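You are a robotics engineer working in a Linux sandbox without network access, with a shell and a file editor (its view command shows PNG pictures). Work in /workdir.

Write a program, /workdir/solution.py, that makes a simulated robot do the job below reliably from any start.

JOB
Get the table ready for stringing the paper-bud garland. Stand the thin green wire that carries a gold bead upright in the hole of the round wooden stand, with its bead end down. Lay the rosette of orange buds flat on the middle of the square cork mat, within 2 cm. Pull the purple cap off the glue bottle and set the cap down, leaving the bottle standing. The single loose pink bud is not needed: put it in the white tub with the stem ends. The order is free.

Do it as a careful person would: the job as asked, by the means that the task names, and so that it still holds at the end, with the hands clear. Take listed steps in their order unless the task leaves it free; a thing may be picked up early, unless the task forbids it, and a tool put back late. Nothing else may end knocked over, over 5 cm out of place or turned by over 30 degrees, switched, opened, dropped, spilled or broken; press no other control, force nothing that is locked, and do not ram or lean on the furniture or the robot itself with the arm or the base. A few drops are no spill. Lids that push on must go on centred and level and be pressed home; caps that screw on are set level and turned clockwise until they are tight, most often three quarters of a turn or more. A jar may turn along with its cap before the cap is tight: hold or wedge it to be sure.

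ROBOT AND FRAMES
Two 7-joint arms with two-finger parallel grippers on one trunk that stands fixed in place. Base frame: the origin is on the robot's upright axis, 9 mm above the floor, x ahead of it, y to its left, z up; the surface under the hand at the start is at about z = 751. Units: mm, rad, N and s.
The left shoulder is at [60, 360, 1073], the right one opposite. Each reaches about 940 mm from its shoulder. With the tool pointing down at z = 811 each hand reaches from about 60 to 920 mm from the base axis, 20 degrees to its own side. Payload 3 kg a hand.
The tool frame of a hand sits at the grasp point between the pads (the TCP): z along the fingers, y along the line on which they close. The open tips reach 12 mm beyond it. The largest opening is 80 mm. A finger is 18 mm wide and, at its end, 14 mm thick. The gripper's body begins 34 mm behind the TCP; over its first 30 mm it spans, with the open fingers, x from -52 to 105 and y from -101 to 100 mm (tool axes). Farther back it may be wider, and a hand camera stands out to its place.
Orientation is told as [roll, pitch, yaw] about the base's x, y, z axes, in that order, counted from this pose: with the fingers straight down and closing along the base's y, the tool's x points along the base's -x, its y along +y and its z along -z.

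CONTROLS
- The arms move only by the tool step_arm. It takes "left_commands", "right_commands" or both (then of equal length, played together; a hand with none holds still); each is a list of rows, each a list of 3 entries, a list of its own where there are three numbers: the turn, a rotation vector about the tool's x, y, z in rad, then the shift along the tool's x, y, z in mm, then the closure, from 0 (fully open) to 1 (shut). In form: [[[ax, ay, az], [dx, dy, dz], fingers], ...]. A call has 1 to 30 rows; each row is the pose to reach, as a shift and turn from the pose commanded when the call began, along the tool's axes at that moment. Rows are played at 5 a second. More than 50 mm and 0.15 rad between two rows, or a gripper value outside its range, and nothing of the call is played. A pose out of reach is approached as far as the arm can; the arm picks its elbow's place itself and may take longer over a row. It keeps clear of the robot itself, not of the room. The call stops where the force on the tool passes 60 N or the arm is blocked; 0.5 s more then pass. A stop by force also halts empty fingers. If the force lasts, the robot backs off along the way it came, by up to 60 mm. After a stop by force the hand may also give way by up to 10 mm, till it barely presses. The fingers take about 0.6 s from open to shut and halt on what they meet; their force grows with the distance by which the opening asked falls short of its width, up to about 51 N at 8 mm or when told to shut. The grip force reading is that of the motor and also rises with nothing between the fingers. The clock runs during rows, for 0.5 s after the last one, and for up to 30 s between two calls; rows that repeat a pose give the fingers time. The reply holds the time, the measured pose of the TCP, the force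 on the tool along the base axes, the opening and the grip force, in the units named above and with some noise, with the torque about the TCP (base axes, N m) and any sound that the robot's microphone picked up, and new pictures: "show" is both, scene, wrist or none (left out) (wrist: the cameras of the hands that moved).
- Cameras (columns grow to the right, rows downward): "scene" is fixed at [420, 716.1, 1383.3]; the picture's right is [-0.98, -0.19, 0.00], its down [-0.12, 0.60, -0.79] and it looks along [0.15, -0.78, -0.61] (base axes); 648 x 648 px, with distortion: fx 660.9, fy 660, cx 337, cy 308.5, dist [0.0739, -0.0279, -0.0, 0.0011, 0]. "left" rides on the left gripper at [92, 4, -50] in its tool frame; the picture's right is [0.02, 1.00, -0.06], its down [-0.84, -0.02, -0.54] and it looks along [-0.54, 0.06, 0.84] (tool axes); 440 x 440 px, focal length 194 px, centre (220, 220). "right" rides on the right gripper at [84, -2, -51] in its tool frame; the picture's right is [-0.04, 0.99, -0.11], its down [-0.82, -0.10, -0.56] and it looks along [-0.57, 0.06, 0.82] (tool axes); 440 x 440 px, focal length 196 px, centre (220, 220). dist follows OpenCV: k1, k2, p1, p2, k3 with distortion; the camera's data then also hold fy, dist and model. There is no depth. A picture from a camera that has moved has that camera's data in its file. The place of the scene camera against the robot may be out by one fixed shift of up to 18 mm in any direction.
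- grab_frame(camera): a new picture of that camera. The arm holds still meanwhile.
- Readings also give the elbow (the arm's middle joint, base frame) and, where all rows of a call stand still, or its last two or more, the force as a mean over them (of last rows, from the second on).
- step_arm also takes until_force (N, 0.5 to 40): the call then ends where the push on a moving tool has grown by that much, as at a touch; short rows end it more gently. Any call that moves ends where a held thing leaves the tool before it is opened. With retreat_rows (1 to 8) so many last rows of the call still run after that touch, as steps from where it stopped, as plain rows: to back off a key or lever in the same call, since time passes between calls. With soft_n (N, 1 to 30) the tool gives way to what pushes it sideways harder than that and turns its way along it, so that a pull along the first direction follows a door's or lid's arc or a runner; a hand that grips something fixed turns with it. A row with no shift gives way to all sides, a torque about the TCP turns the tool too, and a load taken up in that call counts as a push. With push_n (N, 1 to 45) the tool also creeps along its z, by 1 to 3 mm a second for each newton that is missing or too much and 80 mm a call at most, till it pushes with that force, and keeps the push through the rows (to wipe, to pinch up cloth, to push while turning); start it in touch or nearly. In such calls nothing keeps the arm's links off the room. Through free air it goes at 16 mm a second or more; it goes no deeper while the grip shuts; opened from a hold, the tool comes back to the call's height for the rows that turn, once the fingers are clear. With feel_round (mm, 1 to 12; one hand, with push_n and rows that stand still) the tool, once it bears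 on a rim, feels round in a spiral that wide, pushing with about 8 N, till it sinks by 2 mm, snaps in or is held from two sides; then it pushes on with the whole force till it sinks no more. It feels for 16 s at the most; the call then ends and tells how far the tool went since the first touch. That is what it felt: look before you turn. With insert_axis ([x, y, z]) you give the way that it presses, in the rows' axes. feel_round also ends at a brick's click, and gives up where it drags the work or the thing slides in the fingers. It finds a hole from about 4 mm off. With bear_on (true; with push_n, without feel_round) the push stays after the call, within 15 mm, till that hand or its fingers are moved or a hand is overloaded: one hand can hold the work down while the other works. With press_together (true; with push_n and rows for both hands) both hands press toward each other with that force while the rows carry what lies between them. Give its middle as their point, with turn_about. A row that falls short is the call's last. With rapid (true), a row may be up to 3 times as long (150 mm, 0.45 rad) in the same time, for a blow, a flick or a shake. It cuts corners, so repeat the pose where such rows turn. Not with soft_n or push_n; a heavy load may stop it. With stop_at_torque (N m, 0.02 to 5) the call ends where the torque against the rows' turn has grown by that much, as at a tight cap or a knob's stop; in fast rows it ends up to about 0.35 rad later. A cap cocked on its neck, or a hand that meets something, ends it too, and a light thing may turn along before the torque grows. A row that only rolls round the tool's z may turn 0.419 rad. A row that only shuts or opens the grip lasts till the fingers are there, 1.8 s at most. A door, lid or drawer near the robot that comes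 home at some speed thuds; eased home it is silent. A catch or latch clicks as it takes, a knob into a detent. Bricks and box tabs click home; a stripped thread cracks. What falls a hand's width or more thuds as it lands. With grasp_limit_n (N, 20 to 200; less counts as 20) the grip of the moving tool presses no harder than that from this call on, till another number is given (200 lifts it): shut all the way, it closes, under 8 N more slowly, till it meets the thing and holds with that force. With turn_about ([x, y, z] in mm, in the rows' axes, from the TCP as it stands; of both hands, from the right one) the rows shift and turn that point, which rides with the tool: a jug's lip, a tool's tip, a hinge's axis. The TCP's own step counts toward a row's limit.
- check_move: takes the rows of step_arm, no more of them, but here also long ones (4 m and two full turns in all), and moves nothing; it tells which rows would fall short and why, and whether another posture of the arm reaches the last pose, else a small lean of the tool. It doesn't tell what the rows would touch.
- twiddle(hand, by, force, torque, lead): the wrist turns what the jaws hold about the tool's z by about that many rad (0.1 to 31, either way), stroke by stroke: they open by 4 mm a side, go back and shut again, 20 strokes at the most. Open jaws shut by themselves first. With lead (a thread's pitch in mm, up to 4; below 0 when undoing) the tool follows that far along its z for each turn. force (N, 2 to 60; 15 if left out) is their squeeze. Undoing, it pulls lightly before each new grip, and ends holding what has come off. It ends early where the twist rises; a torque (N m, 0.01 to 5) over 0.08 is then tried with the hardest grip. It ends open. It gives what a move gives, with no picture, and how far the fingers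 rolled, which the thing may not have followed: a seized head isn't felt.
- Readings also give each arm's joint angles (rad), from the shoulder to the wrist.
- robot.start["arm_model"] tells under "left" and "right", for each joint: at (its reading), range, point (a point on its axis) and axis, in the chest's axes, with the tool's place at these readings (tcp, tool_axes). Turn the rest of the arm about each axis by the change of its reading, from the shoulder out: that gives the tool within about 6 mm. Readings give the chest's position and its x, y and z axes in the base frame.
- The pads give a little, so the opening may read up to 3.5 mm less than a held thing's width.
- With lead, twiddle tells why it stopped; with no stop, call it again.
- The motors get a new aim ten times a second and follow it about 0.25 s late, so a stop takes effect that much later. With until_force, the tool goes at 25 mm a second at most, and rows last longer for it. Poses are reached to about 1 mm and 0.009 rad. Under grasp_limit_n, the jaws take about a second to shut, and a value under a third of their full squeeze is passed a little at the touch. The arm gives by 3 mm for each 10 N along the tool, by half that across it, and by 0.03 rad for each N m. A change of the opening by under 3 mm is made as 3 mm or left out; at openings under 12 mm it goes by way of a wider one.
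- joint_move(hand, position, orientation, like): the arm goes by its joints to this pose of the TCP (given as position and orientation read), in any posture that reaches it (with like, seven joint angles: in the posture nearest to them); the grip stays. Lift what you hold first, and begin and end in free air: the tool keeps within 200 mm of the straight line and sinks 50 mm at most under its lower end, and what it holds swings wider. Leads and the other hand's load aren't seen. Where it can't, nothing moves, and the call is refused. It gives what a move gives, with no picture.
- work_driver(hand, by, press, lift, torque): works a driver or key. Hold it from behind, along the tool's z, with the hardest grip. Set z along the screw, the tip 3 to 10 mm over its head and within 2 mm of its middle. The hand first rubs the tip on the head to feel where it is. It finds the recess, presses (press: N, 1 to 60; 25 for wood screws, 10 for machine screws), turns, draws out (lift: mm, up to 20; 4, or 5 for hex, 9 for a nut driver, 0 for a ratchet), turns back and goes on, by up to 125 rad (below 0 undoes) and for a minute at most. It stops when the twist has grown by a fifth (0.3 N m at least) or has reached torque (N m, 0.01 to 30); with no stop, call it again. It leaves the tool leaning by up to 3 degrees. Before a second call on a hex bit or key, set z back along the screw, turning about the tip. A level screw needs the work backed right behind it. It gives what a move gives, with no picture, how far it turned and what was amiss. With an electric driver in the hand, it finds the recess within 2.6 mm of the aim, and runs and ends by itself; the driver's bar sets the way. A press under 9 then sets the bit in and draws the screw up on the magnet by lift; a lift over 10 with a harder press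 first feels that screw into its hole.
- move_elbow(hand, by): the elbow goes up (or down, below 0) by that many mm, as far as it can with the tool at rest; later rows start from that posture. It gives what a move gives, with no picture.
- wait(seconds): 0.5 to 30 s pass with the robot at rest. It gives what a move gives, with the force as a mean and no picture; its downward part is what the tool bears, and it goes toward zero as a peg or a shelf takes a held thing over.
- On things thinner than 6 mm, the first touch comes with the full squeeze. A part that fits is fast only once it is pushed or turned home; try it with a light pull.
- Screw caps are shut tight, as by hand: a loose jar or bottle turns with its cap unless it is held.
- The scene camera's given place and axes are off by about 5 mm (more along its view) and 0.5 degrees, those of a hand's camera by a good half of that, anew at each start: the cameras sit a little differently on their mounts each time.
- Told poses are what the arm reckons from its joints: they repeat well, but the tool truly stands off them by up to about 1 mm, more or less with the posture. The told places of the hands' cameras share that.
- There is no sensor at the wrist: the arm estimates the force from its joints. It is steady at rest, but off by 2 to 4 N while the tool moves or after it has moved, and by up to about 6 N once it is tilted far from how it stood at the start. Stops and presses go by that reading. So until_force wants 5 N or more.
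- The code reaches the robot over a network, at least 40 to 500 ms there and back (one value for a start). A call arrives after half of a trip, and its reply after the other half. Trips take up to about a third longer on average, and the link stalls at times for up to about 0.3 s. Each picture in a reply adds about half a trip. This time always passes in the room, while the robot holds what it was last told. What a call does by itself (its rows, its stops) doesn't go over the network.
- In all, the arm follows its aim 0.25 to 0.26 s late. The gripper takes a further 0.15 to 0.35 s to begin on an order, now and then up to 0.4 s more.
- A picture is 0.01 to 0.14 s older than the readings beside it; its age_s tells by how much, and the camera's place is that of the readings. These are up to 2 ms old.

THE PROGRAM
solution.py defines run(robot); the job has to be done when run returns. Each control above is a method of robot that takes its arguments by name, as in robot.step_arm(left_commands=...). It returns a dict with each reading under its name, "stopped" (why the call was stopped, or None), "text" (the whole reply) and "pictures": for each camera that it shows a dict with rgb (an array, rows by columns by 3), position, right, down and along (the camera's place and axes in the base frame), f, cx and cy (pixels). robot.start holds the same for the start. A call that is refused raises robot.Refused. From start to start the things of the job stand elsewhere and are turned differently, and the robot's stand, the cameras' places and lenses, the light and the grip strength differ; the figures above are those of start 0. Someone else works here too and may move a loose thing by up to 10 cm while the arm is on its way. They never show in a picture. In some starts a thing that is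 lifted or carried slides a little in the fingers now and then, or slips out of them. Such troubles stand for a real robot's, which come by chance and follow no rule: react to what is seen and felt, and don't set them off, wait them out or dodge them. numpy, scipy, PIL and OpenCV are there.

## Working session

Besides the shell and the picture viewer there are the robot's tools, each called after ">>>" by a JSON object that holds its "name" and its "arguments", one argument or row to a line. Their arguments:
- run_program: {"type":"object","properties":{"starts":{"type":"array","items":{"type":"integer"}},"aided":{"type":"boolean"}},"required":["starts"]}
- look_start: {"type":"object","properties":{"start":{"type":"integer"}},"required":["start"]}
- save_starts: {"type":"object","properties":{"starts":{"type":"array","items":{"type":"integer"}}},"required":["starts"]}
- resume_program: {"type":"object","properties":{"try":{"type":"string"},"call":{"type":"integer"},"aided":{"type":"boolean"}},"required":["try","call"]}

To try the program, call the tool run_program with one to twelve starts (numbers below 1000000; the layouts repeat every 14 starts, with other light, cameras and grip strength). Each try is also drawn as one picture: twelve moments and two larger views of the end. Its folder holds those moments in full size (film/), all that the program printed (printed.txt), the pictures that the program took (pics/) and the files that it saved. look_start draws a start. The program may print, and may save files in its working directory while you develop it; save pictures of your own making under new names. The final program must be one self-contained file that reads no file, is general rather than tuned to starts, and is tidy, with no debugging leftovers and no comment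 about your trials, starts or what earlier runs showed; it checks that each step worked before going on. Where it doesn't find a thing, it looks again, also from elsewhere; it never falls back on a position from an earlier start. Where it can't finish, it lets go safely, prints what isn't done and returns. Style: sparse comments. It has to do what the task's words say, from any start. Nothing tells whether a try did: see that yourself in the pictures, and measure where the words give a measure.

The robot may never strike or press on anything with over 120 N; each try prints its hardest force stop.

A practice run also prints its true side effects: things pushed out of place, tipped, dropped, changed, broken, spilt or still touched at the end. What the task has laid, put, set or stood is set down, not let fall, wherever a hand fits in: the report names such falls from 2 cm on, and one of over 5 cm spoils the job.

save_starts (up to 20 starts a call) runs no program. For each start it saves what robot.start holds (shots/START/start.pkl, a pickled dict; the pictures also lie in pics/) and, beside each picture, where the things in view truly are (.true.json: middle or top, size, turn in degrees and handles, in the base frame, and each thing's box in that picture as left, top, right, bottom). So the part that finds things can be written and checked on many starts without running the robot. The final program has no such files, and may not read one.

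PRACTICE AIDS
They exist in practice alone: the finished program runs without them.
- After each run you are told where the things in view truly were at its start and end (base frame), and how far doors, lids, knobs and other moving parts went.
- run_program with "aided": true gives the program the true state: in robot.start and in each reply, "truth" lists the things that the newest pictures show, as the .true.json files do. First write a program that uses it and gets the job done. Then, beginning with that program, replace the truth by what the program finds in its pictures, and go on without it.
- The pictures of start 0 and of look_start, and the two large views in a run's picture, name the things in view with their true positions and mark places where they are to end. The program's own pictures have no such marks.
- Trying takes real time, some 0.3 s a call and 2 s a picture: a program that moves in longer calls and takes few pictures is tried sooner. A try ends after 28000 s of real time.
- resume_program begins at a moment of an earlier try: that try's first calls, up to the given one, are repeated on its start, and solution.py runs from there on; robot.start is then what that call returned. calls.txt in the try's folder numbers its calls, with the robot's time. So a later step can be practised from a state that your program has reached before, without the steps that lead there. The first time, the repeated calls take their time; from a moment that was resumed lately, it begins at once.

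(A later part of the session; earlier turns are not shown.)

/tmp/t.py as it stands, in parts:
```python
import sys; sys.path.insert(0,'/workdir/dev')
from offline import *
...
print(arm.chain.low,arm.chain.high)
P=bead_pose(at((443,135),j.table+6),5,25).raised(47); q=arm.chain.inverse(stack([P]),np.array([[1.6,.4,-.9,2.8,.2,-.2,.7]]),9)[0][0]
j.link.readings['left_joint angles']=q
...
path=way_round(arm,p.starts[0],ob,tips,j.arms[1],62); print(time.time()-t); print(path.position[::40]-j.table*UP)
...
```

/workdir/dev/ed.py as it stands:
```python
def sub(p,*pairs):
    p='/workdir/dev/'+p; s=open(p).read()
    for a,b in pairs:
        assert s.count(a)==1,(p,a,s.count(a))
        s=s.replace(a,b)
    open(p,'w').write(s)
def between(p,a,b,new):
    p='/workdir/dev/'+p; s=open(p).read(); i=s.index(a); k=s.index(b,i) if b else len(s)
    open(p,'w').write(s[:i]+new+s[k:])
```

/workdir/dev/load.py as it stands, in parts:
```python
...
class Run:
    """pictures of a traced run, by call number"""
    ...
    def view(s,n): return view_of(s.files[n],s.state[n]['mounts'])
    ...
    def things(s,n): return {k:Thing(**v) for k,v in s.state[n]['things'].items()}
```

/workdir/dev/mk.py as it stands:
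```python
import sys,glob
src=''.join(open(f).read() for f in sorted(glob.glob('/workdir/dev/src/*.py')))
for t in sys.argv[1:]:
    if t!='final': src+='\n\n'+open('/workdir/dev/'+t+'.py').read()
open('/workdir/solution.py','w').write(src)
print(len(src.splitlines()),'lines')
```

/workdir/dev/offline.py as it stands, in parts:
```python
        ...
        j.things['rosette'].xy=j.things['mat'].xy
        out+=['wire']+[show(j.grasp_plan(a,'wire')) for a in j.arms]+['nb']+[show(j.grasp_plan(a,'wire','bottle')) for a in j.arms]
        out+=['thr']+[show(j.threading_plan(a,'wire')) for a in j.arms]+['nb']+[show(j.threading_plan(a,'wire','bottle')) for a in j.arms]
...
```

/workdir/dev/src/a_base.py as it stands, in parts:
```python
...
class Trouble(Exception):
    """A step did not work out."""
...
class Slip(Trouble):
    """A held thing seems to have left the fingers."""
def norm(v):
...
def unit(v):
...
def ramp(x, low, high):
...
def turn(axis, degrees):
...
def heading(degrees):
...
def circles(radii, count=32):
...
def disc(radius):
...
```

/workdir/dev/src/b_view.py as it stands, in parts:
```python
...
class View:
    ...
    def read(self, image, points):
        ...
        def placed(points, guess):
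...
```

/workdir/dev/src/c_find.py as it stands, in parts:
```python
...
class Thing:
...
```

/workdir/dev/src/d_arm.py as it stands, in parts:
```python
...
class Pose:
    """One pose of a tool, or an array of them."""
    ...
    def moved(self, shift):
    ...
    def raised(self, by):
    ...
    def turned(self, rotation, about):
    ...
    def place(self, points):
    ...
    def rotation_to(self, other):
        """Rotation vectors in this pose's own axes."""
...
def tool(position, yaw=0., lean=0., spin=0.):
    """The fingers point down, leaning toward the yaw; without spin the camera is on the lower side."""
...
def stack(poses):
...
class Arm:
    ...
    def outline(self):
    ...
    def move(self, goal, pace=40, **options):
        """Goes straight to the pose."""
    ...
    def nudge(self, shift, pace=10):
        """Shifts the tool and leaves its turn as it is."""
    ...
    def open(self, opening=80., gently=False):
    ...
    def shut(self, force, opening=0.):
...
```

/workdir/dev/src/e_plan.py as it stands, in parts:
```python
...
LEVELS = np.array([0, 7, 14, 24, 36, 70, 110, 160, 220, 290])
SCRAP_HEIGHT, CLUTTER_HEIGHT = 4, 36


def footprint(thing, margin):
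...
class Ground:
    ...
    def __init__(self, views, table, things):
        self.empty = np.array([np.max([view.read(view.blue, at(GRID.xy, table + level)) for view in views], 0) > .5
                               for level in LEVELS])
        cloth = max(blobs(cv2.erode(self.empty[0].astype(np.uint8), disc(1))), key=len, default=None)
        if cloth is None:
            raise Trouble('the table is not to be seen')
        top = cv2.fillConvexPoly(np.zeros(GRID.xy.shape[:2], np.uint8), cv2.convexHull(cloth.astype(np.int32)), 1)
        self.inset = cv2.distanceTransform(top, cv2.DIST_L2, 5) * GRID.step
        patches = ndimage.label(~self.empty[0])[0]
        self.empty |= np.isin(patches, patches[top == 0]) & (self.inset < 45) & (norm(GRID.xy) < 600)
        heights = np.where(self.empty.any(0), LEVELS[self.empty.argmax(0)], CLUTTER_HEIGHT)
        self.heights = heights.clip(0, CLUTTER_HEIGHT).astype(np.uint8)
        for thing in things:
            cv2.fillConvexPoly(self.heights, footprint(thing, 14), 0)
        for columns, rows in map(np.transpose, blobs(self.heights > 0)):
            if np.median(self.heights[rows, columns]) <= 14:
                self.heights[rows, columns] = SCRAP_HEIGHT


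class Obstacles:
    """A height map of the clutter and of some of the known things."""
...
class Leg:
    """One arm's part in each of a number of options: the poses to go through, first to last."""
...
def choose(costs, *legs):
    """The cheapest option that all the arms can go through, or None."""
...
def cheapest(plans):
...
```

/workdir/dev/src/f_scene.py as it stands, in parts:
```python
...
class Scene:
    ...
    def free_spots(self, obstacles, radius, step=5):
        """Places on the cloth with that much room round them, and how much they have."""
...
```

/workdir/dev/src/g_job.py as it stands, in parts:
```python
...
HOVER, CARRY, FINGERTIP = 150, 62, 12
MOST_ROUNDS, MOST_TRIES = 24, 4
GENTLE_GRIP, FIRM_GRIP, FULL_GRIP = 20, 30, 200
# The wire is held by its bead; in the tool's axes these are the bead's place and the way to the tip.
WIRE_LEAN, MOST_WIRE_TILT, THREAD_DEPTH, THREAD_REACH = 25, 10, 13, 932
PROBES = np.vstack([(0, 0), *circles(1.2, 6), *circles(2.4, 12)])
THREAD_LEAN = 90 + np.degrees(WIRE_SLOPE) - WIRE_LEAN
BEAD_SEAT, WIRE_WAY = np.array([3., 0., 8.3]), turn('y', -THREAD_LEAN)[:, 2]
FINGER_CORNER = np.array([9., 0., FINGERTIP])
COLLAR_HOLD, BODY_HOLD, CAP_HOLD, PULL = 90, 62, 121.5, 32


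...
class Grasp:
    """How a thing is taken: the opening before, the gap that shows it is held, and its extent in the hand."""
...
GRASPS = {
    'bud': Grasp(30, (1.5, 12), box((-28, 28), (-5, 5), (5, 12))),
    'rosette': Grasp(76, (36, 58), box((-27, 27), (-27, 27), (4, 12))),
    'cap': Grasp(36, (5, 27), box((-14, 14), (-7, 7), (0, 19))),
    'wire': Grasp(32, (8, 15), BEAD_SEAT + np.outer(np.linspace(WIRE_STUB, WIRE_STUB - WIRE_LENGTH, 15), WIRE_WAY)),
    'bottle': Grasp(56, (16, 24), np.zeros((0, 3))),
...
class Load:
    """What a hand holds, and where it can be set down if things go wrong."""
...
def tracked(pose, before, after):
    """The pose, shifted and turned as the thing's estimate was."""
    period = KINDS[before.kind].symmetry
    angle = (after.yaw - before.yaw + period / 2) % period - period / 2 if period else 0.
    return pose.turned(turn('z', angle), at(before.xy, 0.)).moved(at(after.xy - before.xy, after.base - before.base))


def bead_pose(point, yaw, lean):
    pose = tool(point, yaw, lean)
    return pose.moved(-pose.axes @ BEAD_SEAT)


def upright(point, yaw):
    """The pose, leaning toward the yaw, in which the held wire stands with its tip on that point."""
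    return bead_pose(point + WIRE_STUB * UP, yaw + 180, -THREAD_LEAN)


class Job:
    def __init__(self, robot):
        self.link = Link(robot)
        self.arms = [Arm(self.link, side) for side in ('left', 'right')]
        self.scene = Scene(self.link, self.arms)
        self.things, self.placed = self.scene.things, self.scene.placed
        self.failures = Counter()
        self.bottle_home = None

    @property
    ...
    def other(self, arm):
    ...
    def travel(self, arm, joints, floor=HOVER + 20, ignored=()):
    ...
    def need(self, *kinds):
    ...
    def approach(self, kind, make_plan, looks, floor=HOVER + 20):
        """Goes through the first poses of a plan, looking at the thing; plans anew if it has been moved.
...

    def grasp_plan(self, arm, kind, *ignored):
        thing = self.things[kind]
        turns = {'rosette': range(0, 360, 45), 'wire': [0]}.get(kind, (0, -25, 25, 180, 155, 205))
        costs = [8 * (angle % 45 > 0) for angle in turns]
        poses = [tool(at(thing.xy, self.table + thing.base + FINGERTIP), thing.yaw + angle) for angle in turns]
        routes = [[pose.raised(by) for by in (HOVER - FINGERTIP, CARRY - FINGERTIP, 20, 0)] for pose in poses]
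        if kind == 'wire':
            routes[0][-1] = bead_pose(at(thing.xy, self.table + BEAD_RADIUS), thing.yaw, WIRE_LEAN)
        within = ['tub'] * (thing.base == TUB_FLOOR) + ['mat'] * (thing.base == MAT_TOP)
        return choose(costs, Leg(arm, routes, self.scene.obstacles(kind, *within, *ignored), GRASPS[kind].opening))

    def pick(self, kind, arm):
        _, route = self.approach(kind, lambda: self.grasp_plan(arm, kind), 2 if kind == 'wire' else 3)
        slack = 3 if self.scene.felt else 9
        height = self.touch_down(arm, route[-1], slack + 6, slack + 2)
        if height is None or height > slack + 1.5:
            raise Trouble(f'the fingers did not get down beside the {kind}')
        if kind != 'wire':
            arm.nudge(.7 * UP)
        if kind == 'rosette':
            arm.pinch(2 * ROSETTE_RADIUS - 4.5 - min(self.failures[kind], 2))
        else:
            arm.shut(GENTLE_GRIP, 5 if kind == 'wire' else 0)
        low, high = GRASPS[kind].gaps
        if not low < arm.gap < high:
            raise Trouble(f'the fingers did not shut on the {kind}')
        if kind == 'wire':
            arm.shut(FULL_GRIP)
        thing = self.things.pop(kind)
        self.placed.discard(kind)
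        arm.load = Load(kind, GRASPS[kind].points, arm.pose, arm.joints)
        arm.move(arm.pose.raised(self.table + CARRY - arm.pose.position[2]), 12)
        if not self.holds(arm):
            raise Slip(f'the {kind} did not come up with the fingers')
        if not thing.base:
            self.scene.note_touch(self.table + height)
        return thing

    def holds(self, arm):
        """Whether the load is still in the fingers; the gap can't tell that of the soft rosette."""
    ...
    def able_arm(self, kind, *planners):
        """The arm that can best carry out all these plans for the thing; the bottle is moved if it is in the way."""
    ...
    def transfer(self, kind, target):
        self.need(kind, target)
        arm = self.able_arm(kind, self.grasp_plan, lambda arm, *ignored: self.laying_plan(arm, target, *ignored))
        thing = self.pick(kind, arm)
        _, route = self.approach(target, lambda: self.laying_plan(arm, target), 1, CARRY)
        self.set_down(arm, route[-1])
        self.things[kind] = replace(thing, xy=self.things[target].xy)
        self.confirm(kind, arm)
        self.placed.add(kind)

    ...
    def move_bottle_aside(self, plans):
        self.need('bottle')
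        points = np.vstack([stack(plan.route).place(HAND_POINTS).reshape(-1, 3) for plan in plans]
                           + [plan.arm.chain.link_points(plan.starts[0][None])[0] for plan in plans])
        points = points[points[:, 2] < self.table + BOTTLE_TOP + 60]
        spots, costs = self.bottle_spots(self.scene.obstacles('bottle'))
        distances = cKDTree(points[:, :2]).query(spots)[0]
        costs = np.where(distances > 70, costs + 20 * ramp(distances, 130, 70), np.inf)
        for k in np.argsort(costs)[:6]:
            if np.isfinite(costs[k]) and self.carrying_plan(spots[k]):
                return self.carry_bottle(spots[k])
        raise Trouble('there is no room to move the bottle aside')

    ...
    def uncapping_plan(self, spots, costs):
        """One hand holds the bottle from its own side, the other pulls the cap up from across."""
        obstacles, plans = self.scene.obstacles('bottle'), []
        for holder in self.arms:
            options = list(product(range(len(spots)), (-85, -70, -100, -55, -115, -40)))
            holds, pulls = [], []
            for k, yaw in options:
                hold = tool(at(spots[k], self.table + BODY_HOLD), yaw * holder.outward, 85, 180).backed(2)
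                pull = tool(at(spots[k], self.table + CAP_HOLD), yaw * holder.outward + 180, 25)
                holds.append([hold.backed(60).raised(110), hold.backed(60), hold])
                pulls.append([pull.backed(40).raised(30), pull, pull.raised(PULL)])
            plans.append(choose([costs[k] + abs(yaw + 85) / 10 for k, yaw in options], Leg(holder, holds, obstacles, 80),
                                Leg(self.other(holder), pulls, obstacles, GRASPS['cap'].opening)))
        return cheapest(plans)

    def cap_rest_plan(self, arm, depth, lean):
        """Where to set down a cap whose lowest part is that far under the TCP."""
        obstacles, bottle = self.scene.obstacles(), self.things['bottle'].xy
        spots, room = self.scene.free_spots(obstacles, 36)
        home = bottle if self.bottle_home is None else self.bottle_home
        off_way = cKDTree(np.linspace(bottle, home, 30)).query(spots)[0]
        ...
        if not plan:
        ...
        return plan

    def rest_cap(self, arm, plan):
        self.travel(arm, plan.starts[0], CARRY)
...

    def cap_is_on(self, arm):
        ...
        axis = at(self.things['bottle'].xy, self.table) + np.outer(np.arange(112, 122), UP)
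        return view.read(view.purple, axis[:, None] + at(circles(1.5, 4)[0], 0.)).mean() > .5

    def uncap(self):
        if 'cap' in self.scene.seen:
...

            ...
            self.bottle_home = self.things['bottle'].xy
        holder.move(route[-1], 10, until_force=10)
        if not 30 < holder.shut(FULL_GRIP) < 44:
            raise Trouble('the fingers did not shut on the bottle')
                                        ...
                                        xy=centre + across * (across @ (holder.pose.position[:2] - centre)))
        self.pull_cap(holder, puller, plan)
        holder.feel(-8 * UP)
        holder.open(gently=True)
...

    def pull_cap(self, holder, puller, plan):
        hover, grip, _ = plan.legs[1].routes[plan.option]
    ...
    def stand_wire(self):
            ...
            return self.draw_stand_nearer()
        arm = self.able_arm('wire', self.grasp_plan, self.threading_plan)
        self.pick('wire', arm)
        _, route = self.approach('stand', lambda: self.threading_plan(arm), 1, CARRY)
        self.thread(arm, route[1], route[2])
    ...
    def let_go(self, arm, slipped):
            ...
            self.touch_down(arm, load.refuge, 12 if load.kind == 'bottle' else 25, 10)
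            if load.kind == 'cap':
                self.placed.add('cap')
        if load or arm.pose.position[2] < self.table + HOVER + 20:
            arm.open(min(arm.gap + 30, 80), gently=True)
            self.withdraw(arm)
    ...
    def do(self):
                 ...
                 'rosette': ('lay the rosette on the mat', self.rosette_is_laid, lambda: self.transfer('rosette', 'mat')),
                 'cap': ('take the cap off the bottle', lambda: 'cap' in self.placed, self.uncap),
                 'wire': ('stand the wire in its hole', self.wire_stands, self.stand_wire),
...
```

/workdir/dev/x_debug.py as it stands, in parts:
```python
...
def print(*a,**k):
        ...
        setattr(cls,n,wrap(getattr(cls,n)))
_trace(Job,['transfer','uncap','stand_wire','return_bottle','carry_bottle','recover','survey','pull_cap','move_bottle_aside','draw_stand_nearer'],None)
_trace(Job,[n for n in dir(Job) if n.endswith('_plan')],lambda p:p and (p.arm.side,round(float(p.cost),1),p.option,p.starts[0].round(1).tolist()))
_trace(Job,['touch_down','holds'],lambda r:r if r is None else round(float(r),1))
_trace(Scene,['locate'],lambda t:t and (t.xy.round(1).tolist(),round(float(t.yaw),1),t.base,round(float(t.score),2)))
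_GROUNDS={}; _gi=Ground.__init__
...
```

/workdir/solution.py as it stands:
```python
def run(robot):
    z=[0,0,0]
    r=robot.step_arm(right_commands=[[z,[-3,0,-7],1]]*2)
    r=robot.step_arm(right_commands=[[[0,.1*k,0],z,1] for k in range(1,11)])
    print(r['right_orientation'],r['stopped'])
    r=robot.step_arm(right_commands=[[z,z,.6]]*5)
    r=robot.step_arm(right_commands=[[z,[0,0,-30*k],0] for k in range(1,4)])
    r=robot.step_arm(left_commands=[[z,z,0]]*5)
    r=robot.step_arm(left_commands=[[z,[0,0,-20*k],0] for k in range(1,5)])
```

```bash
cd /workdir && cat > /tmp/e.py <<'E'
import sys; sys.path.insert(0,'/workdir/dev')
from ed import *
sub('src/e_plan.py',("""        for thing in things:
            cv2.fillConvexPoly(self.heights, footprint(thing, 14), 0)
""","""        for thing in things:
            if thing.kind not in SLIM:
                cv2.fillConvexPoly(self.heights, footprint(thing, 14), 0)
        bulky = cv2.morphologyEx(self.heights, cv2.MORPH_OPEN, disc(5))
        for thing in things:
            cv2.fillConvexPoly(self.heights, footprint(thing, 14), 0)
        self.heights = np.maximum(self.heights, bulky)
"""),("SCRAP_HEIGHT, CLUTTER_HEIGHT = 4, 36\n","SCRAP_HEIGHT, CLUTTER_HEIGHT = 4, 36\nSLIM = ('bud', 'wire', 'cap')\n"))
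sub('src/g_job.py',
("COLLAR_HOLD, BODY_HOLD, CAP_HOLD, PULL = 90, 62, 121.5, 32\n","""COLLAR_HOLD, BODY_HOLD, CAP_HOLD, PULL, PULL_OPENING = 90, 62, 121.5, 32, 36
# A fallen cap is taken aslant, with its middle at this place in the tool, and stood up by leaning the other way.
CAP_SEAT, CAP_TAKING_LEAN, CAP_STANDING_LEAN = np.array([-.5, 0., 11.2]), 30, 52
"""),
("'cap': Grasp(36,","'cap': Grasp(27,"),
("""def bead_pose(point, yaw, lean):
    pose = tool(point, yaw, lean)
    return pose.moved(-pose.axes @ BEAD_SEAT)
""","""def seated(point, yaw, lean, seat):
    \"\"\"The pose in which that place of the tool is at the point.\"\"\"
    pose = tool(point, yaw, lean)
    return pose.moved(-pose.axes @ seat)
"""),
("bead_pose(point + WIRE_STUB * UP, yaw + 180, -THREAD_LEAN)","seated(point + WIRE_STUB * UP, yaw + 180, -THREAD_LEAN, BEAD_SEAT)"),
("    period = KINDS[before.kind].symmetry\n","    period = 360 if before.lying and after.lying else KINDS[before.kind].symmetry\n"),
("        self.bottle_home = None\n","        self.blocked_grasps = []\n        self.bottle_home, self.cap_off = None, False\n"),
("Leg(self.other(holder), pulls, obstacles, GRASPS['cap'].opening)","Leg(self.other(holder), pulls, obstacles, PULL_OPENING)"),
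("lambda: 'cap' in self.placed, self.uncap","self.cap_is_down, self.uncap"),
("""            if load.kind == 'cap':
                self.placed.add('cap')
""","""            if load.kind == 'cap':
                self.things['cap'] = Thing('cap', load.refuge.position[:2])
                self.placed.add('cap')
"""),
("        thing = self.pick(kind, arm)\n","        thing = self.pick(kind, arm, self.grasp_plan)\n"),
("        arm = self.able_arm('wire', self.grasp_plan, self.threading_plan)\n        self.pick('wire', arm)\n","        arm = self.able_arm('wire', self.slant_plan, self.threading_plan)\n        self.pick('wire', arm, self.slant_plan)\n"),
)
between('src/g_job.py','    def grasp_plan','        slack = 3','''    def taking_plan(self, arm, thing, costs, routes, ignored):
        within = ['tub'] * (thing.base == TUB_FLOOR) + ['mat'] * (thing.base == MAT_TOP)
        grasps = stack(routes)[:, -1]
        for blocked in self.blocked_grasps:
            alike = abs(grasps.axes[..., 1] @ blocked.axes[:, 1]) > .95
            costs = costs + 40 * (alike & (norm(grasps.position - blocked.position) < 6))
        obstacles = self.scene.obstacles(thing.kind, *within, *ignored)
        return choose(costs, Leg(arm, routes, obstacles, GRASPS[thing.kind].opening))

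    def grasp_plan(self, arm, kind, *ignored):
        """The fingers come straight down."""
        thing = self.things[kind]
        turns = range(0, 360, 45) if kind == 'rosette' or kind == 'cap' and not thing.lying else ASKEW
        options = list(product(turns, (0, -7, 7) if thing.lying else (0,)))
        poses = [tool(at(thing.xy + shift * heading(thing.yaw), self.table + thing.base + FINGERTIP), thing.yaw + angle)
                 for angle, shift in options]
        routes = [[pose.raised(by) for by in (HOVER - FINGERTIP, CARRY - FINGERTIP, 20, 0)] for pose in poses]
        costs = [8 * (angle % 45 > 0) + abs(shift) / 2 for angle, shift in options]
        return self.taking_plan(arm, thing, costs, routes, ignored)

    def slant_plan(self, arm, kind, *ignored):
        """The fingers lean toward the end that is to be the lower one."""
        thing = self.things[kind]
        height, lean, seat = ((BEAD_RADIUS, WIRE_LEAN, BEAD_SEAT) if kind == 'wire'
                              else (CAP_RADIUS, CAP_TAKING_LEAN, CAP_SEAT))
        point = at(thing.xy, self.table + thing.base)
        grasp = seated(point + height * UP, thing.yaw, lean, seat)
        route = [tool(point + HOVER * UP, thing.yaw), tool(point + CARRY * UP, thing.yaw), grasp.raised(20), grasp]
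        return self.taking_plan(arm, thing, [0], [route], ignored)

    def pick(self, kind, arm, planner):
        _, route = self.approach(kind, lambda: planner(arm, kind), 3 if planner == self.grasp_plan else 2)
''')
sub('src/g_job.py',("""            raise Trouble(f'the fingers did not get down""","""            self.blocked_grasps.append(route[-1])
            raise Trouble(f'the fingers did not get down"""),
("MOST_ROUNDS, MOST_TRIES = 24, 4\n","MOST_ROUNDS, MOST_TRIES = 24, 4\nASKEW = (0, -25, 25, 180, 155, 205)\n"))
between('src/g_job.py','    def cap_rest_plan','    def rest_cap','''    def cap_rest_plan(self, arm, *poses):
        """Where to set the cap down; the poses, of which the last one does it, are given for a cap at the origin."""
        obstacles, bottle = self.scene.obstacles(), self.things['bottle'].xy
        spots, room = self.scene.free_spots(obstacles, 36)
        off_way = cKDTree(np.linspace(bottle, self.bottle_home, 30)).query(spots)[0]
        costs = norm(spots - arm.pose.position[:2]) / 12 + 20 * ramp(room, 80, 36) + 60 * ramp(off_way, 90, 45)
        options = list(product(np.argsort(costs)[:50], range(0, 360, 30)))
        routes = [[pose.turned(turn('z', yaw), 0.).moved(at(spots[k], self.table))
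                   for pose in (poses[-1].raised(42), *poses)] for k, yaw in options]
        if routes:
            ends = stack(routes)[:, -1]
            apart = cKDTree(self.other(arm).outline()[:, :2]).query(ends.place(HAND_POINTS[::2])[..., :2])[0].min(1)
            costs = costs[[k for k, _ in options]] + 5 * norm(arm.pose.rotation_to(ends)) + 200 * ramp(apart, 50, 20)
            if plan := choose(costs, Leg(arm, routes, obstacles, 30)):
                return plan
        raise Trouble('there is no room to set the cap down')

''')
between('src/g_job.py','    def uncap(self)',"        self.need('bottle')\n\n        def in_place",'''    def cap_is_down(self):
        return 'cap' in self.placed and not self.things['cap'].lying

    def fetch_cap(self):
        """Stands up a cap that has fallen; where there is no room for that, lays it where there is."""
        self.need('cap')
        slant = self.things['cap'].lying and cheapest(self.slant_plan(arm, 'cap') for arm in self.arms)
        if slant and slant.cost < 40:
            arm = slant.arm
            self.pick('cap', arm, self.slant_plan)
            poses = [seated((CAP_LENGTH / 2 + 1) * UP, 0, -CAP_STANDING_LEAN, CAP_SEAT)]
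        else:
            arm = self.able_arm('cap', self.grasp_plan)
            cap = self.pick('cap', arm, self.grasp_plan)
            poses = [seated(CAP_RADIUS * UP, cap.yaw, CAP_TAKING_LEAN, CAP_SEAT)] * cap.lying
            poses.append(arm.load.refuge.moved(-at(cap.xy, self.table + cap.base)))
        self.rest_cap(arm, self.cap_rest_plan(arm, *poses))

    def uncap(self):
        if self.cap_off:
            return self.fetch_cap()
''')
sub('src/g_job.py',("""        self.pull_cap(holder, puller, plan)
""","""        if self.cap_is_on(holder):
            self.pull_cap(holder, puller, plan)
        else:
            self.note_cap_off()
"""))
between('src/g_job.py','    def pull_cap','    # The wire\n','''    def note_cap_off(self):
        self.cap_off = True
        self.scene.sought.append('cap')

    def pull_cap(self, holder, puller, plan):
        hover, grip, _ = plan.legs[1].routes[plan.option]
        shift = at(self.things['bottle'].xy - grip.position[:2], 0.)
        puller.opening = PULL_OPENING
        self.travel(puller, plan.starts[1], HOVER + 50)
        puller.move(hover.moved(shift))
        puller.move(grip.moved(shift), 8, until_force=10)
        if not 5 < puller.shut(FULL_GRIP) < 15:
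            raise Trouble('the fingers did not shut on the cap')
        rest = self.cap_rest_plan(puller, Pose((CAP_HOLD - CAP_PROFILE[0][1]) * UP, grip.axes))
        puller.nudge(PULL * UP, 2)
        if self.cap_is_on(holder):
            raise Trouble('the cap did not come off')
        self.note_cap_off()
        puller.load = Load('cap', GRASPS['cap'].points, rest.route[-1], rest.starts[0])
        puller.nudge(-48 * unit(at(grip.axes[:, 2], 0.)))
        if not self.holds(puller):
            raise Slip('the cap did not stay in the fingers')
        self.rest_cap(puller, rest)

''')
E
python /tmp/e.py; sed -i 's/bead_pose(at((443,135),j.table+6),5,25)/seated(at((443,135),j.table+6),5,25,BEAD_SEAT)/' /tmp/t.py; sed -i "s/j.grasp_plan(a,'wire'/j.slant_plan(a,'wire'/g" dev/offline.py; python dev/offline.py; cat > /tmp/c.py <<'E'
import sys; sys.path.insert(0,'/workdir/dev')
from load import *
for d in sorted(glob.glob('/workdir/runs/0[23][80]*')):
    if not os.path.exists(d+'/state.pkl'): continue
    R=Run(os.path.basename(d))
    for n in R.files:
        st=R.state[n]; side='left' if 'left' in R.files[n] else 'right'; P=R.pose(n,side)
        if abs(P.axes[2,2])<.15:
            v=R.view(n); axis = at(R.things(n)['bottle'].xy, st['table']) + np.outer(np.arange(112, 122), UP)
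            print(os.path.basename(d),n,round(norm(P.position[:2]-axis[0,:2])),round(v.read(v.purple, axis[:, None] + at(circles(1.5, 4)[0], 0.)).mean(),2),round(v.read(v.violet, axis[:, None] + at(circles(1.5, 4)[0], 0.)).mean(),2),end=' | ')
    print()
E
python /tmp/c.py
```

```text
 0 bud l    3    -   ros l   14 r   13 mat l    8 r    8 wire l   16 r   15 nb l   16 r   15 thr    -      -   nb    -      -   cap    -  
 1 bud l   18    -   ros l   13 r   12 mat l    8 r    8 wire l   20 r   18 nb l   20 r   18 thr l   12 r   13 nb l   12 r   13 cap    -  
 2 bud l   11    -   ros l    8 r    7 mat l    8 r    7 wire l   14 r   15 nb l   14 r   15 thr    -      -   nb    -      -   cap    -  
 3 bud l   13    -   ros l   20 r   20 mat l    9 r    9 wire l   17 r   16 nb l   17 r   16 thr l   12 r   16 nb l   12 r   13 cap l   22
 4 bud l    6    -   ros l   10 r    9 mat l    7 r    7 wire l   15 r   15 nb l   15 r   15 thr    -      -   nb    -      -   cap l   22
 5 bud l    5    -   ros l   11 r   11 mat l    6 r    7 wire l   18 r   16 nb l   18 r   16 thr l   15 r   16 nb l   12 r   13 cap l   24
 6 bud l    8 r   29 ros l   15 r   14 mat l    7 r    7 wire l   18 r   16 nb l   18 r   16 thr l   12 r    8 nb l   12 r    8 cap    -  
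 7 bud l   12 r   18 ros l   19 r   18 mat l    9 r   10 wire l   24 r   26 nb l   24 r   26 thr l   11 r   11 nb l   11 r   11 cap l   23
 8 bud l   22 r   32 ros l   17 r   16 mat l    9 r    8 wire l   24 r   24 nb l   24 r   24 thr l   16    -   nb l   16    -   cap l   28
 9 bud l    5    -   ros l   12 r   11 mat l    9 r    8 wire    -      -   nb l   18 r   20 thr l   14 r   12 nb l   14 r   11 cap r   25
10 bud l    6 r   21 ros l   30 r   31 mat l    7 r    7 wire l   14 r   13 nb l   14 r   13 thr    -      -   nb    -      -   cap l   17
11 bud l    7    -   ros l   14 r   14 mat l    8 r    9 wire l   20 r   18 nb l   20 r   18 thr l   13    -   nb l   13    -   cap r   24
12 bud l   21    -   ros l   11 r   11 mat l    5 r    6 wire l   13 r   13 nb l   13 r   13 thr l    9    -   nb l    9    -   cap    -  
13 bud l    9 r   28 ros l   33 r   44 mat l   12 r   10 wire l   28 r   29 nb l   28 r   29 thr l   18 r   11 nb l   18 r   11 cap    -  


028_start0 223 62 1.0 1.0 | 028_start0 225 61 1.0 1.0 | 028_start0 251 62 1.0 1.0 | 028_start0 253 61 1.0 1.0 | 028_start0 261 2 0.0 0.0 | 
028_start13 103 61 1.0 1.0 | 028_start13 105 63 1.0 1.0 | 028_start13 113 2 0.0 0.0 | 
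028_start2 101 61 1.0 1.0 | 028_start2 103 62 1.0 1.0 | 028_start2 111 2 0.0 0.0 | 
028_start9 89 62 0.99 1.0 | 028_start9 91 62 1.0 1.0 | 028_start9 99 2 0.0 0.0 | 
030_start0 99 62 1.0 1.0 | 030_start0 101 61 1.0 1.0 | 030_start0 109 2 0.0 0.0 | 
030_start1 92 62 1.0 1.0 | 030_start1 94 62 1.0 1.0 | 030_start1 102 2 0.0 0.0 | 
030_start18 81 63 1.0 1.0 | 030_start18 83 61 1.0 1.0 | 030_start18 91 2 0.0 0.0 | 
030_start3 77 61 1.0 1.0 | 030_start3 79 63 1.0 1.0 | 030_start3 87 2 0.0 0.0 | 
030_start5 78 62 1.0 1.0 | 030_start5 80 62 1.0 1.0 | 030_start5 88 2 0.0 0.0 | 
030_start6 93 62 0.92 1.0 | 030_start6 95 62 1.0 1.0 | 030_start6 103 2 0.0 0.0 | 
030_start7 80 63 1.0 1.0 | 030_start7 82 62 1.0 1.0 | 030_start7 90 2 0.0 0.0 | 
030_start8 81 62 1.0 1.0 | 030_start8 83 62 1.0 1.0 | 030_start8 91 1 0.0 0.0 | 
```

```bash
cd /workdir && cat > /tmp/e.py <<'E'
import sys; sys.path.insert(0,'/workdir/dev')
from ed import *
sub('src/g_job.py',("""        if self.cap_is_on(holder):
            self.pull_cap(holder, puller, plan)
        else:
            self.note_cap_off()
""","""        self.pull_cap(holder, puller, plan)
"""),("""        holder.move(route[-1], 10, until_force=10)
""","""        if self.failures['cap'] and not self.cap_is_on(holder):
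            return self.note_cap_off()
        holder.move(route[-1], 10, until_force=10)
"""),("view.read(view.purple, axis[:, None]","view.read(view.violet, axis[:, None]"))
sub('x_debug.py',("'pull_cap',","'pull_cap','fetch_cap',"),("t.base,round(float(t.score),2))","t.base,round(float(t.score),2))+('lying',)*t.lying"))
E
python /tmp/e.py; python dev/mk.py x_debug; cat > dev/sum.py <<'E'
"""one-line outcome of aided runs from their traces"""
import sys,re; sys.path.insert(0,'/workdir/dev')
from load import *
for tag in sys.argv[1:]:
  for d in sorted(glob.glob('/workdir/runs/'+tag+'*')):
    if not os.path.exists(d+'/trace.txt'): continue
    L=open(d+'/trace.txt').read().splitlines(); hand={}; slides=[]
    for l in L:
        n=int(re.match(r'\[ *(\d+)',l)[1]) if l.startswith('[') else 0
        m=re.search(r'truth (\w+) .*inhand \[(.*)\]',l)
        if 'grasp_limit' in l: hand={}
        if m:
            p=np.array(m[2].split(),float)
            if m[1] in hand and norm(p-hand[m[1]])>2.5: slides.append('%s@%d:%.0f'%(m[1],n,norm(p-hand[m[1]])))
            hand[m[1]]=p
    print(os.path.basename(d),'pecks',sum('< hole' in l for l in L),'surveys',sum('>> survey' in l for l in L),'carries',sum('>> carry_bottle' in l for l in L),'draws',sum('>> draw' in l for l in L),'slides',*slides)
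E
```

```text
1776 lines
```

>>> {"name": "run_program", "arguments": {
  "starts": [0,7,3,5,10,11,12],
  "aided": true
}}

```text
start 0: the program ran to its end; ended at 463 s after 249 calls; force stops 0; side effects: none; picture: runs/034_start0/film.png
truly, at the start (base frame, mm): garland wire middle [477.0, 67.0, 755.0], turned -72.0 degrees; wire stand middle [920.0, -63.0, 765.0], turned 115.0 degrees; bud rosette middle [568.0, -71.0, 755.0], turned -78.0 degrees; cork mat top [670.0, -25.0, 757.0], turned -91.0 degrees; glue bottle middle [809.0, -97.0, 813.0], turned 62.0 degrees; dyed paper bud middle [493.0, 314.0, 754.0], turned -68.0 degrees; white tub middle [713.0, 153.0, 767.0], turned -98.0 degrees; awl middle [618.0, -356.0, 758.0], turned -92.0 degrees; glue cap middle [809.0, -97.0, 867.0], turned 62.0 degrees; bud rosette middle [827.0, -266.0, 759.0], turned -75.0 degrees; desk fan vanes middle [970.0, -326.0, 942.0], turned to 0.0 degrees (shut 0.0, open 180.0); bud rosette middle [829.0, -200.0, 759.0], turned -92.0 degrees; cork mat middle [670.0, -25.0, 754.0], turned -88.0 degrees; steel tray middle [857.0, -234.0, 758.0], turned -92.0 degrees; bud rosette middle [889.0, -203.0, 759.0], turned -58.0 degrees; medium-stemmed paper bud middle [769.0, 307.0, 759.0], turned 57.0 degrees
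truly, at the end (base frame, mm): garland wire middle [477.0, 67.0, 755.0], turned -72.0 degrees; wire stand middle [884.0, -77.0, 765.0], turned 126.0 degrees; bud rosette middle [672.0, -26.0, 761.0], turned -90.0 degrees; cork mat top [669.0, -25.0, 757.0], turned -91.0 degrees; glue bottle middle [808.0, -100.0, 813.0], turned 64.0 degrees; dyed paper bud middle [721.0, 145.0, 755.0], turned -63.0 degrees; white tub middle [713.0, 153.0, 767.0], turned -98.0 degrees; glue cap middle [520.0, -240.0, 763.0], turned 62.0 degrees; awl middle [618.0, -356.0, 758.0], turned -92.0 degrees; steel dish middle [686.0, 518.0, 764.0], turned -92.0 degrees
truly, parts that move: desk fan vanes turns from 0 (shut) to 180 (open) degrees: 0 at the start, 0 to 0 on the way, 0 at the end; desk fan speed dial turns from 0 (shut) to 120 (open) degrees: 0 at the start, 0 to 0 on the way, 0 at the end
[180] Could not stand the wire in its hole: no hand can bring the wire to its place.
[187] Could not stand the wire in its hole: no hand can bring the wire to its place.
[194] Could not stand the wire in its hole: no hand can bring the wire to its place.
[201] Could not stand the wire in its hole: no hand can bring the wire to its place.
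[216] Could not put the bottle back: the right hand stopped in row 4 (right hand): the held thing left the tool.
[249] Not done: stand the wire in its hole.

start 7: the program ran to its end; ended at 258 s after 147 calls; force stops 0; side effects: none; picture: runs/034_start7/film.png
truly, at the start (base frame, mm): garland wire middle [348.0, -32.0, 770.0], turned -99.0 degrees; wire stand middle [793.0, -48.0, 780.0], turned 8.0 degrees; bud rosette middle [403.0, -100.0, 770.0], turned -151.0 degrees; cork mat top [561.0, -119.0, 772.0], turned -74.0 degrees; glue bottle middle [470.0, -207.0, 828.0], turned 87.0 degrees; dyed paper bud middle [451.0, 142.0, 768.0], turned -69.0 degrees; white tub middle [574.0, 59.0, 782.0], turned -66.0 degrees; glue cap middle [470.0, -207.0, 881.0], turned 87.0 degrees; awl middle [472.0, -431.0, 773.0], turned -35.0 degrees; printed card disc middle [653.0, 84.0, 766.0], turned -81.0 degrees; white card disc middle [624.0, -2.0, 766.0], turned -73.0 degrees; white card disc middle [650.0, 17.0, 766.0], turned -108.0 degrees; white card disc middle [660.0, 12.0, 767.0], turned -71.0 degrees; printed card disc middle [664.0, 10.0, 767.0], turned -71.0 degrees; white card disc middle [627.0, -40.0, 766.0], turned -58.0 degrees; printed card disc middle [655.0, -21.0, 766.0], turned -140.0 degrees
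truly, at the end (base frame, mm): garland wire middle [793.0, -48.0, 840.0], turned 45.0 degrees; wire stand middle [793.0, -48.0, 780.0], turned 8.0 degrees; bud rosette middle [561.0, -119.0, 776.0], turned -28.0 degrees; cork mat top [561.0, -119.0, 772.0], turned -74.0 degrees; glue bottle middle [470.0, -207.0, 828.0], turned 87.0 degrees; dyed paper bud middle [579.0, 49.0, 770.0], turned -67.0 degrees; white tub middle [575.0, 59.0, 782.0], turned -66.0 degrees; awl middle [472.0, -431.0, 773.0], turned -35.0 degrees; steel dish middle [496.0, 417.0, 779.0], turned -58.0 degrees; printed card strip middle [515.0, 578.0, 766.0], turned -82.0 degrees; punch button middle [642.0, 512.0, 810.0], slid to -0.0 (shut 0.0, open 8.0); glue cap middle [560.0, -280.0, 778.0], turned 88.0 degrees; medium-stemmed paper bud middle [626.0, 353.0, 774.0], turned -109.0 degrees; long-stemmed paper bud middle [614.0, 324.0, 775.0], turned -159.0 degrees; medium-stemmed paper bud middle [629.0, 348.0, 773.0], turned -125.0 degrees; long-stemmed paper bud middle [620.0, 308.0, 773.0], turned -59.0 degrees
truly, parts that move: desk fan vanes turns from 0 (shut) to 180 (open) degrees: 0 at the start, 0 to 0 on the way, 0 at the end; punch button slides from 0 (shut) to 8 (open) mm: -0 at the start, -0 to -0 on the way, -0 at the end
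[147] The table is ready.

start 3: the program ran to its end; ended at 228 s after 145 calls; force stops 0; side effects: none; picture: runs/034_start3/film.png
truly, at the start (base frame, mm): garland wire middle [456.0, 92.0, 769.0], turned -104.0 degrees; wire stand middle [825.0, -27.0, 779.0], turned 11.0 degrees; bud rosette middle [592.0, -114.0, 769.0], turned 45.0 degrees; cork mat top [670.0, 22.0, 771.0], turned -95.0 degrees; glue bottle middle [672.0, -166.0, 827.0], turned -162.0 degrees; dyed paper bud middle [496.0, 396.0, 767.0], turned 109.0 degrees; white tub middle [699.0, 212.0, 781.0], turned -82.0 degrees; glue cap middle [672.0, -166.0, 880.0], turned -162.0 degrees; awl middle [660.0, -308.0, 772.0], turned -85.0 degrees; cork mat middle [670.0, 22.0, 768.0], turned -92.0 degrees; bud rosette middle [857.0, -191.0, 773.0], turned -68.0 degrees; white card disc middle [723.0, 109.0, 765.0], turned -83.0 degrees; bud rosette middle [850.0, -126.0, 773.0], turned -85.0 degrees; white card disc middle [756.0, 159.0, 765.0], turned -85.0 degrees; white card disc middle [752.0, 97.0, 765.0], turned -76.0 degrees; white card disc middle [762.0, 123.0, 765.0], turned -92.0 degrees
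truly, at the end (base frame, mm): garland wire middle [826.0, -28.0, 839.0], turned 17.0 degrees; wire stand middle [825.0, -28.0, 779.0], turned 11.0 degrees; bud rosette middle [669.0, 22.0, 775.0], turned 28.0 degrees; cork mat top [670.0, 22.0, 771.0], turned -95.0 degrees; glue bottle middle [671.0, -167.0, 827.0], turned -163.0 degrees; dyed paper bud middle [687.0, 204.0, 768.0], turned -140.0 degrees; white tub middle [699.0, 212.0, 781.0], turned -82.0 degrees; steel dish middle [615.0, 568.0, 777.0], turned -85.0 degrees; glue cap middle [560.0, -202.0, 777.0], turned -162.0 degrees; awl middle [660.0, -308.0, 772.0], turned -85.0 degrees; medium-stemmed paper bud middle [730.0, 443.0, 772.0], turned -35.0 degrees
truly, parts that move: desk fan vanes turns from 0 (shut) to 180 (open) degrees: 0 at the start, 0 to 0 on the way, 0 at the end
[145] The table is ready.

start 5: the program ran to its end; ended at 289 s after 144 calls; force stops 0; side effects: none; picture: runs/034_start5/film.png
truly, at the start (base frame, mm): garland wire middle [403.0, 131.0, 772.0], turned -84.0 degrees; wire stand middle [585.0, -78.0, 782.0], turned -19.0 degrees; bud rosette middle [356.0, 35.0, 772.0], turned 160.0 degrees; cork mat top [617.0, 85.0, 774.0], turned -73.0 degrees; glue bottle middle [493.0, -19.0, 830.0], turned -78.0 degrees; dyed paper bud middle [522.0, 290.0, 770.0], turned -30.0 degrees; white tub middle [649.0, 270.0, 784.0], turned -87.0 degrees; glue cap middle [493.0, -19.0, 884.0], turned -78.0 degrees; awl middle [550.0, -246.0, 775.0], turned -88.0 degrees; desk fan vanes middle [948.0, -179.0, 959.0], turned to 0.0 degrees (shut 0.0, open 180.0); bud rosette middle [798.0, -141.0, 776.0], turned -67.0 degrees; bud rosette middle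 [791.0, -75.0, 776.0], turned -84.0 degrees; steel tray middle [824.0, -105.0, 775.0], turned -84.0 degrees; bud rosette middle [850.0, -70.0, 776.0], turned -50.0 degrees; cork mat middle [617.0, 85.0, 771.0], turned -70.0 degrees; desk fan speed dial middle [940.0, -174.0, 815.0], turned to 0.0 degrees (shut 0.0, open 120.0)
truly, at the end (base frame, mm): garland wire middle [586.0, -76.0, 842.0], turned 175.0 degrees; wire stand middle [586.0, -77.0, 782.0], turned -19.0 degrees; bud rosette middle [616.0, 86.0, 778.0], turned -148.0 degrees; cork mat top [617.0, 85.0, 774.0], turned -73.0 degrees; glue bottle middle [493.0, -19.0, 830.0], turned -78.0 degrees; dyed paper bud middle [658.0, 276.0, 772.0], turned 34.0 degrees; white tub middle [649.0, 269.0, 784.0], turned -87.0 degrees; steel dish middle [558.0, 610.0, 781.0], turned -24.0 degrees; awl middle [550.0, -246.0, 775.0], turned -88.0 degrees; medium-stemmed paper bud middle [665.0, 511.0, 776.0], turned -15.0 degrees; glue cap middle [440.0, -120.0, 780.0], turned -81.0 degrees; long-stemmed paper bud middle [680.0, 571.0, 777.0], turned 176.0 degrees
truly, parts that move: desk fan vanes turns from 0 (shut) to 180 (open) degrees: 0 at the start, 0 to 0 on the way, 0 at the end; desk fan speed dial turns from 0 (shut) to 120 (open) degrees: 0 at the start, 0 to 0 on the way, 0 at the end; thread drawer slides from 0 (shut) to 300 (open) mm: 36.1 at the start, 36.1 to 36.1 on the way, 36.1 at the end
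[144] The table is ready.

start 10: the program ran to its end; ended at 328 s after 165 calls; force stops 0; side effects: none; picture: runs/034_start10/film.png
truly, at the start (base frame, mm): garland wire middle [479.0, 90.0, 772.0], turned -83.0 degrees; wire stand middle [938.0, 143.0, 782.0], turned 125.0 degrees; bud rosette middle [586.0, 7.0, 772.0], turned 89.0 degrees; cork mat top [687.0, 11.0, 774.0], turned -99.0 degrees; glue bottle middle [612.0, -124.0, 830.0], turned -11.0 degrees; dyed paper bud middle [568.0, 226.0, 771.0], turned 120.0 degrees; white tub middle [709.0, 190.0, 784.0], turned -74.0 degrees; glue cap middle [612.0, -124.0, 884.0], turned -11.0 degrees; awl middle [657.0, -317.0, 775.0], turned -86.0 degrees; cork mat middle [687.0, 11.0, 771.0], turned -96.0 degrees; medium-stemmed paper bud middle [735.0, 359.0, 776.0], turned 64.0 degrees; long-stemmed paper bud middle [756.0, 344.0, 775.0], turned -11.0 degrees; medium-stemmed paper bud middle [759.0, 350.0, 776.0], turned -30.0 degrees; medium-stemmed paper bud middle [748.0, 405.0, 776.0], turned -66.0 degrees; medium-stemmed paper bud middle [742.0, 431.0, 776.0], turned -36.0 degrees; short-stemmed paper bud middle [781.0, 307.0, 776.0], turned -104.0 degrees
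truly, at the end (base frame, mm): garland wire middle [922.0, 145.0, 843.0], turned 59.0 degrees; wire stand middle [922.0, 146.0, 782.0], turned 129.0 degrees; bud rosette middle [686.0, 11.0, 778.0], turned 67.0 degrees; cork mat top [687.0, 11.0, 774.0], turned -99.0 degrees; glue bottle middle [612.0, -124.0, 830.0], turned -11.0 degrees; dyed paper bud middle [701.0, 199.0, 772.0], turned 133.0 degrees; white tub middle [709.0, 189.0, 784.0], turned -74.0 degrees; glue cap middle [520.0, -200.0, 780.0], turned -13.0 degrees; steel dish middle [630.0, 559.0, 782.0], turned -86.0 degrees; awl middle [657.0, -317.0, 775.0], turned -86.0 degrees
truly, parts that move: desk fan vanes turns from 0 (shut) to 180 (open) degrees: 0 at the start, 0 to 0 on the way, 0 at the end
[165] The table is ready.

start 11: the program ran to its end; ended at 245 s after 157 calls; force stops 0; side effects: none; picture: runs/034_start11/film.png
truly, at the start (base frame, mm): garland wire middle [387.0, 82.0, 764.0], turned -100.0 degrees; wire stand middle [843.0, -60.0, 774.0], turned -76.0 degrees; bud rosette middle [397.0, -120.0, 764.0], turned 109.0 degrees; cork mat top [594.0, 10.0, 766.0], turned -88.0 degrees; glue bottle middle [600.0, -110.0, 822.0], turned -12.0 degrees; dyed paper bud middle [541.0, 341.0, 763.0], turned 50.0 degrees; white tub middle [626.0, 215.0, 776.0], turned -88.0 degrees; glue cap middle [600.0, -110.0, 876.0], turned -12.0 degrees; awl middle [554.0, -329.0, 768.0], turned -90.0 degrees; bud rosette middle [760.0, -232.0, 768.0], turned -73.0 degrees; desk fan vanes middle [905.0, -287.0, 951.0], turned to 0.0 degrees (shut 0.0, open 180.0); bud rosette middle [760.0, -166.0, 768.0], turned -90.0 degrees; steel tray middle [790.0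, -199.0, 767.0], turned -90.0 degrees; bud rosette middle [820.0, -167.0, 768.0], turned -56.0 degrees; desk fan speed dial middle [898.0, -281.0, 808.0], turned to 0.0 degrees (shut 0.0, open 120.0); printed card disc middle [654.0, 126.0, 761.0], turned -47.0 degrees
truly, at the end (base frame, mm): garland wire middle [845.0, -59.0, 835.0], turned 45.0 degrees; wire stand middle [844.0, -59.0, 774.0], turned -76.0 degrees; bud rosette middle [595.0, 9.0, 770.0], turned 139.0 degrees; cork mat top [594.0, 10.0, 766.0], turned -88.0 degrees; glue bottle middle [600.0, -110.0, 822.0], turned -12.0 degrees; dyed paper bud middle [636.0, 221.0, 764.0], turned 31.0 degrees; white tub middle [626.0, 215.0, 776.0], turned -88.0 degrees; awl middle [554.0, -329.0, 768.0], turned -90.0 degrees; steel dish middle [594.0, 547.0, 774.0], turned -90.0 degrees; medium-stemmed paper bud middle [696.0, 411.0, 768.0], turned -41.0 degrees; medium-stemmed paper bud middle [684.0, 339.0, 768.0], turned 59.0 degrees; medium-stemmed paper bud middle [700.0, 384.0, 768.0], turned -70.0 degrees; medium-stemmed paper bud middle [710.0, 401.0, 768.0], turned -58.0 degrees; long-stemmed paper bud middle [705.0, 438.0, 769.0], turned -162.0 degrees; long-stemmed paper bud middle [705.0, 432.0, 768.0], turned -175.0 degrees; long-stemmed paper bud middle [703.0, 322.0, 768.0], turned -15.0 degrees
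truly, parts that move: desk fan vanes turns from 0 (shut) to 180 (open) degrees: 0 at the start, 0 to 0 on the way, 0 at the end; desk fan speed dial turns from 0 (shut) to 120 (open) degrees: 0 at the start, 0 to 0 on the way, 0 at the end
[157] The table is ready.

start 12: the program ran to its end; ended at 303 s after 184 calls; force stops 0; side effects: none; picture: runs/034_start12/film.png
truly, at the start (base frame, mm): garland wire middle [464.0, 136.0, 765.0], turned -89.0 degrees; wire stand middle [851.0, 52.0, 775.0], turned -100.0 degrees; bud rosette middle [443.0, 11.0, 765.0], turned 97.0 degrees; cork mat top [658.0, 70.0, 767.0], turned -76.0 degrees; glue bottle middle [752.0, -287.0, 823.0], turned 159.0 degrees; dyed paper bud middle [394.0, 450.0, 763.0], turned 47.0 degrees; white tub middle [673.0, 289.0, 777.0], turned -93.0 degrees; glue cap middle [752.0, -287.0, 877.0], turned 159.0 degrees; awl middle [661.0, -258.0, 768.0], turned -84.0 degrees; medium-stemmed paper bud middle [712.0, 421.0, 768.0], turned 66.0 degrees; long-stemmed paper bud middle [733.0, 407.0, 768.0], turned -8.0 degrees; printed card disc middle [732.0, 190.0, 761.0], turned -45.0 degrees; white card disc middle [747.0, 211.0, 761.0], turned -84.0 degrees; medium-stemmed paper bud middle [735.0, 414.0, 768.0], turned -28.0 degrees; short-stemmed paper bud middle [759.0, 371.0, 769.0], turned -102.0 degrees; printed card disc middle [749.0, 180.0, 762.0], turned -137.0 degrees
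truly, at the end (base frame, mm): garland wire middle [851.0, 53.0, 836.0], turned 54.0 degrees; wire stand middle [851.0, 52.0, 775.0], turned -100.0 degrees; bud rosette middle [654.0, 70.0, 771.0], turned 121.0 degrees; cork mat top [659.0, 71.0, 767.0], turned -76.0 degrees; glue bottle middle [749.0, -282.0, 823.0], turned 159.0 degrees; dyed paper bud middle [684.0, 295.0, 765.0], turned 30.0 degrees; white tub middle [674.0, 289.0, 777.0], turned -93.0 degrees; glue cap middle [560.0, -200.0, 773.0], turned 158.0 degrees; medium-stemmed paper bud middle [712.0, 421.0, 768.0], turned 66.0 degrees; medium-stemmed paper bud middle [715.0, 494.0, 769.0], turned -34.0 degrees; medium-stemmed paper bud middle [722.0, 467.0, 769.0], turned -64.0 degrees
truly, parts that move: desk fan vanes turns from 0 (shut) to 180 (open) degrees: 0 at the start, 0 to 0 on the way, 0 at the end; desk fan speed dial turns from 0 (shut) to 120 (open) degrees: 0 at the start, 0 to 0 on the way, 0 at the end
[184] The table is ready.
```

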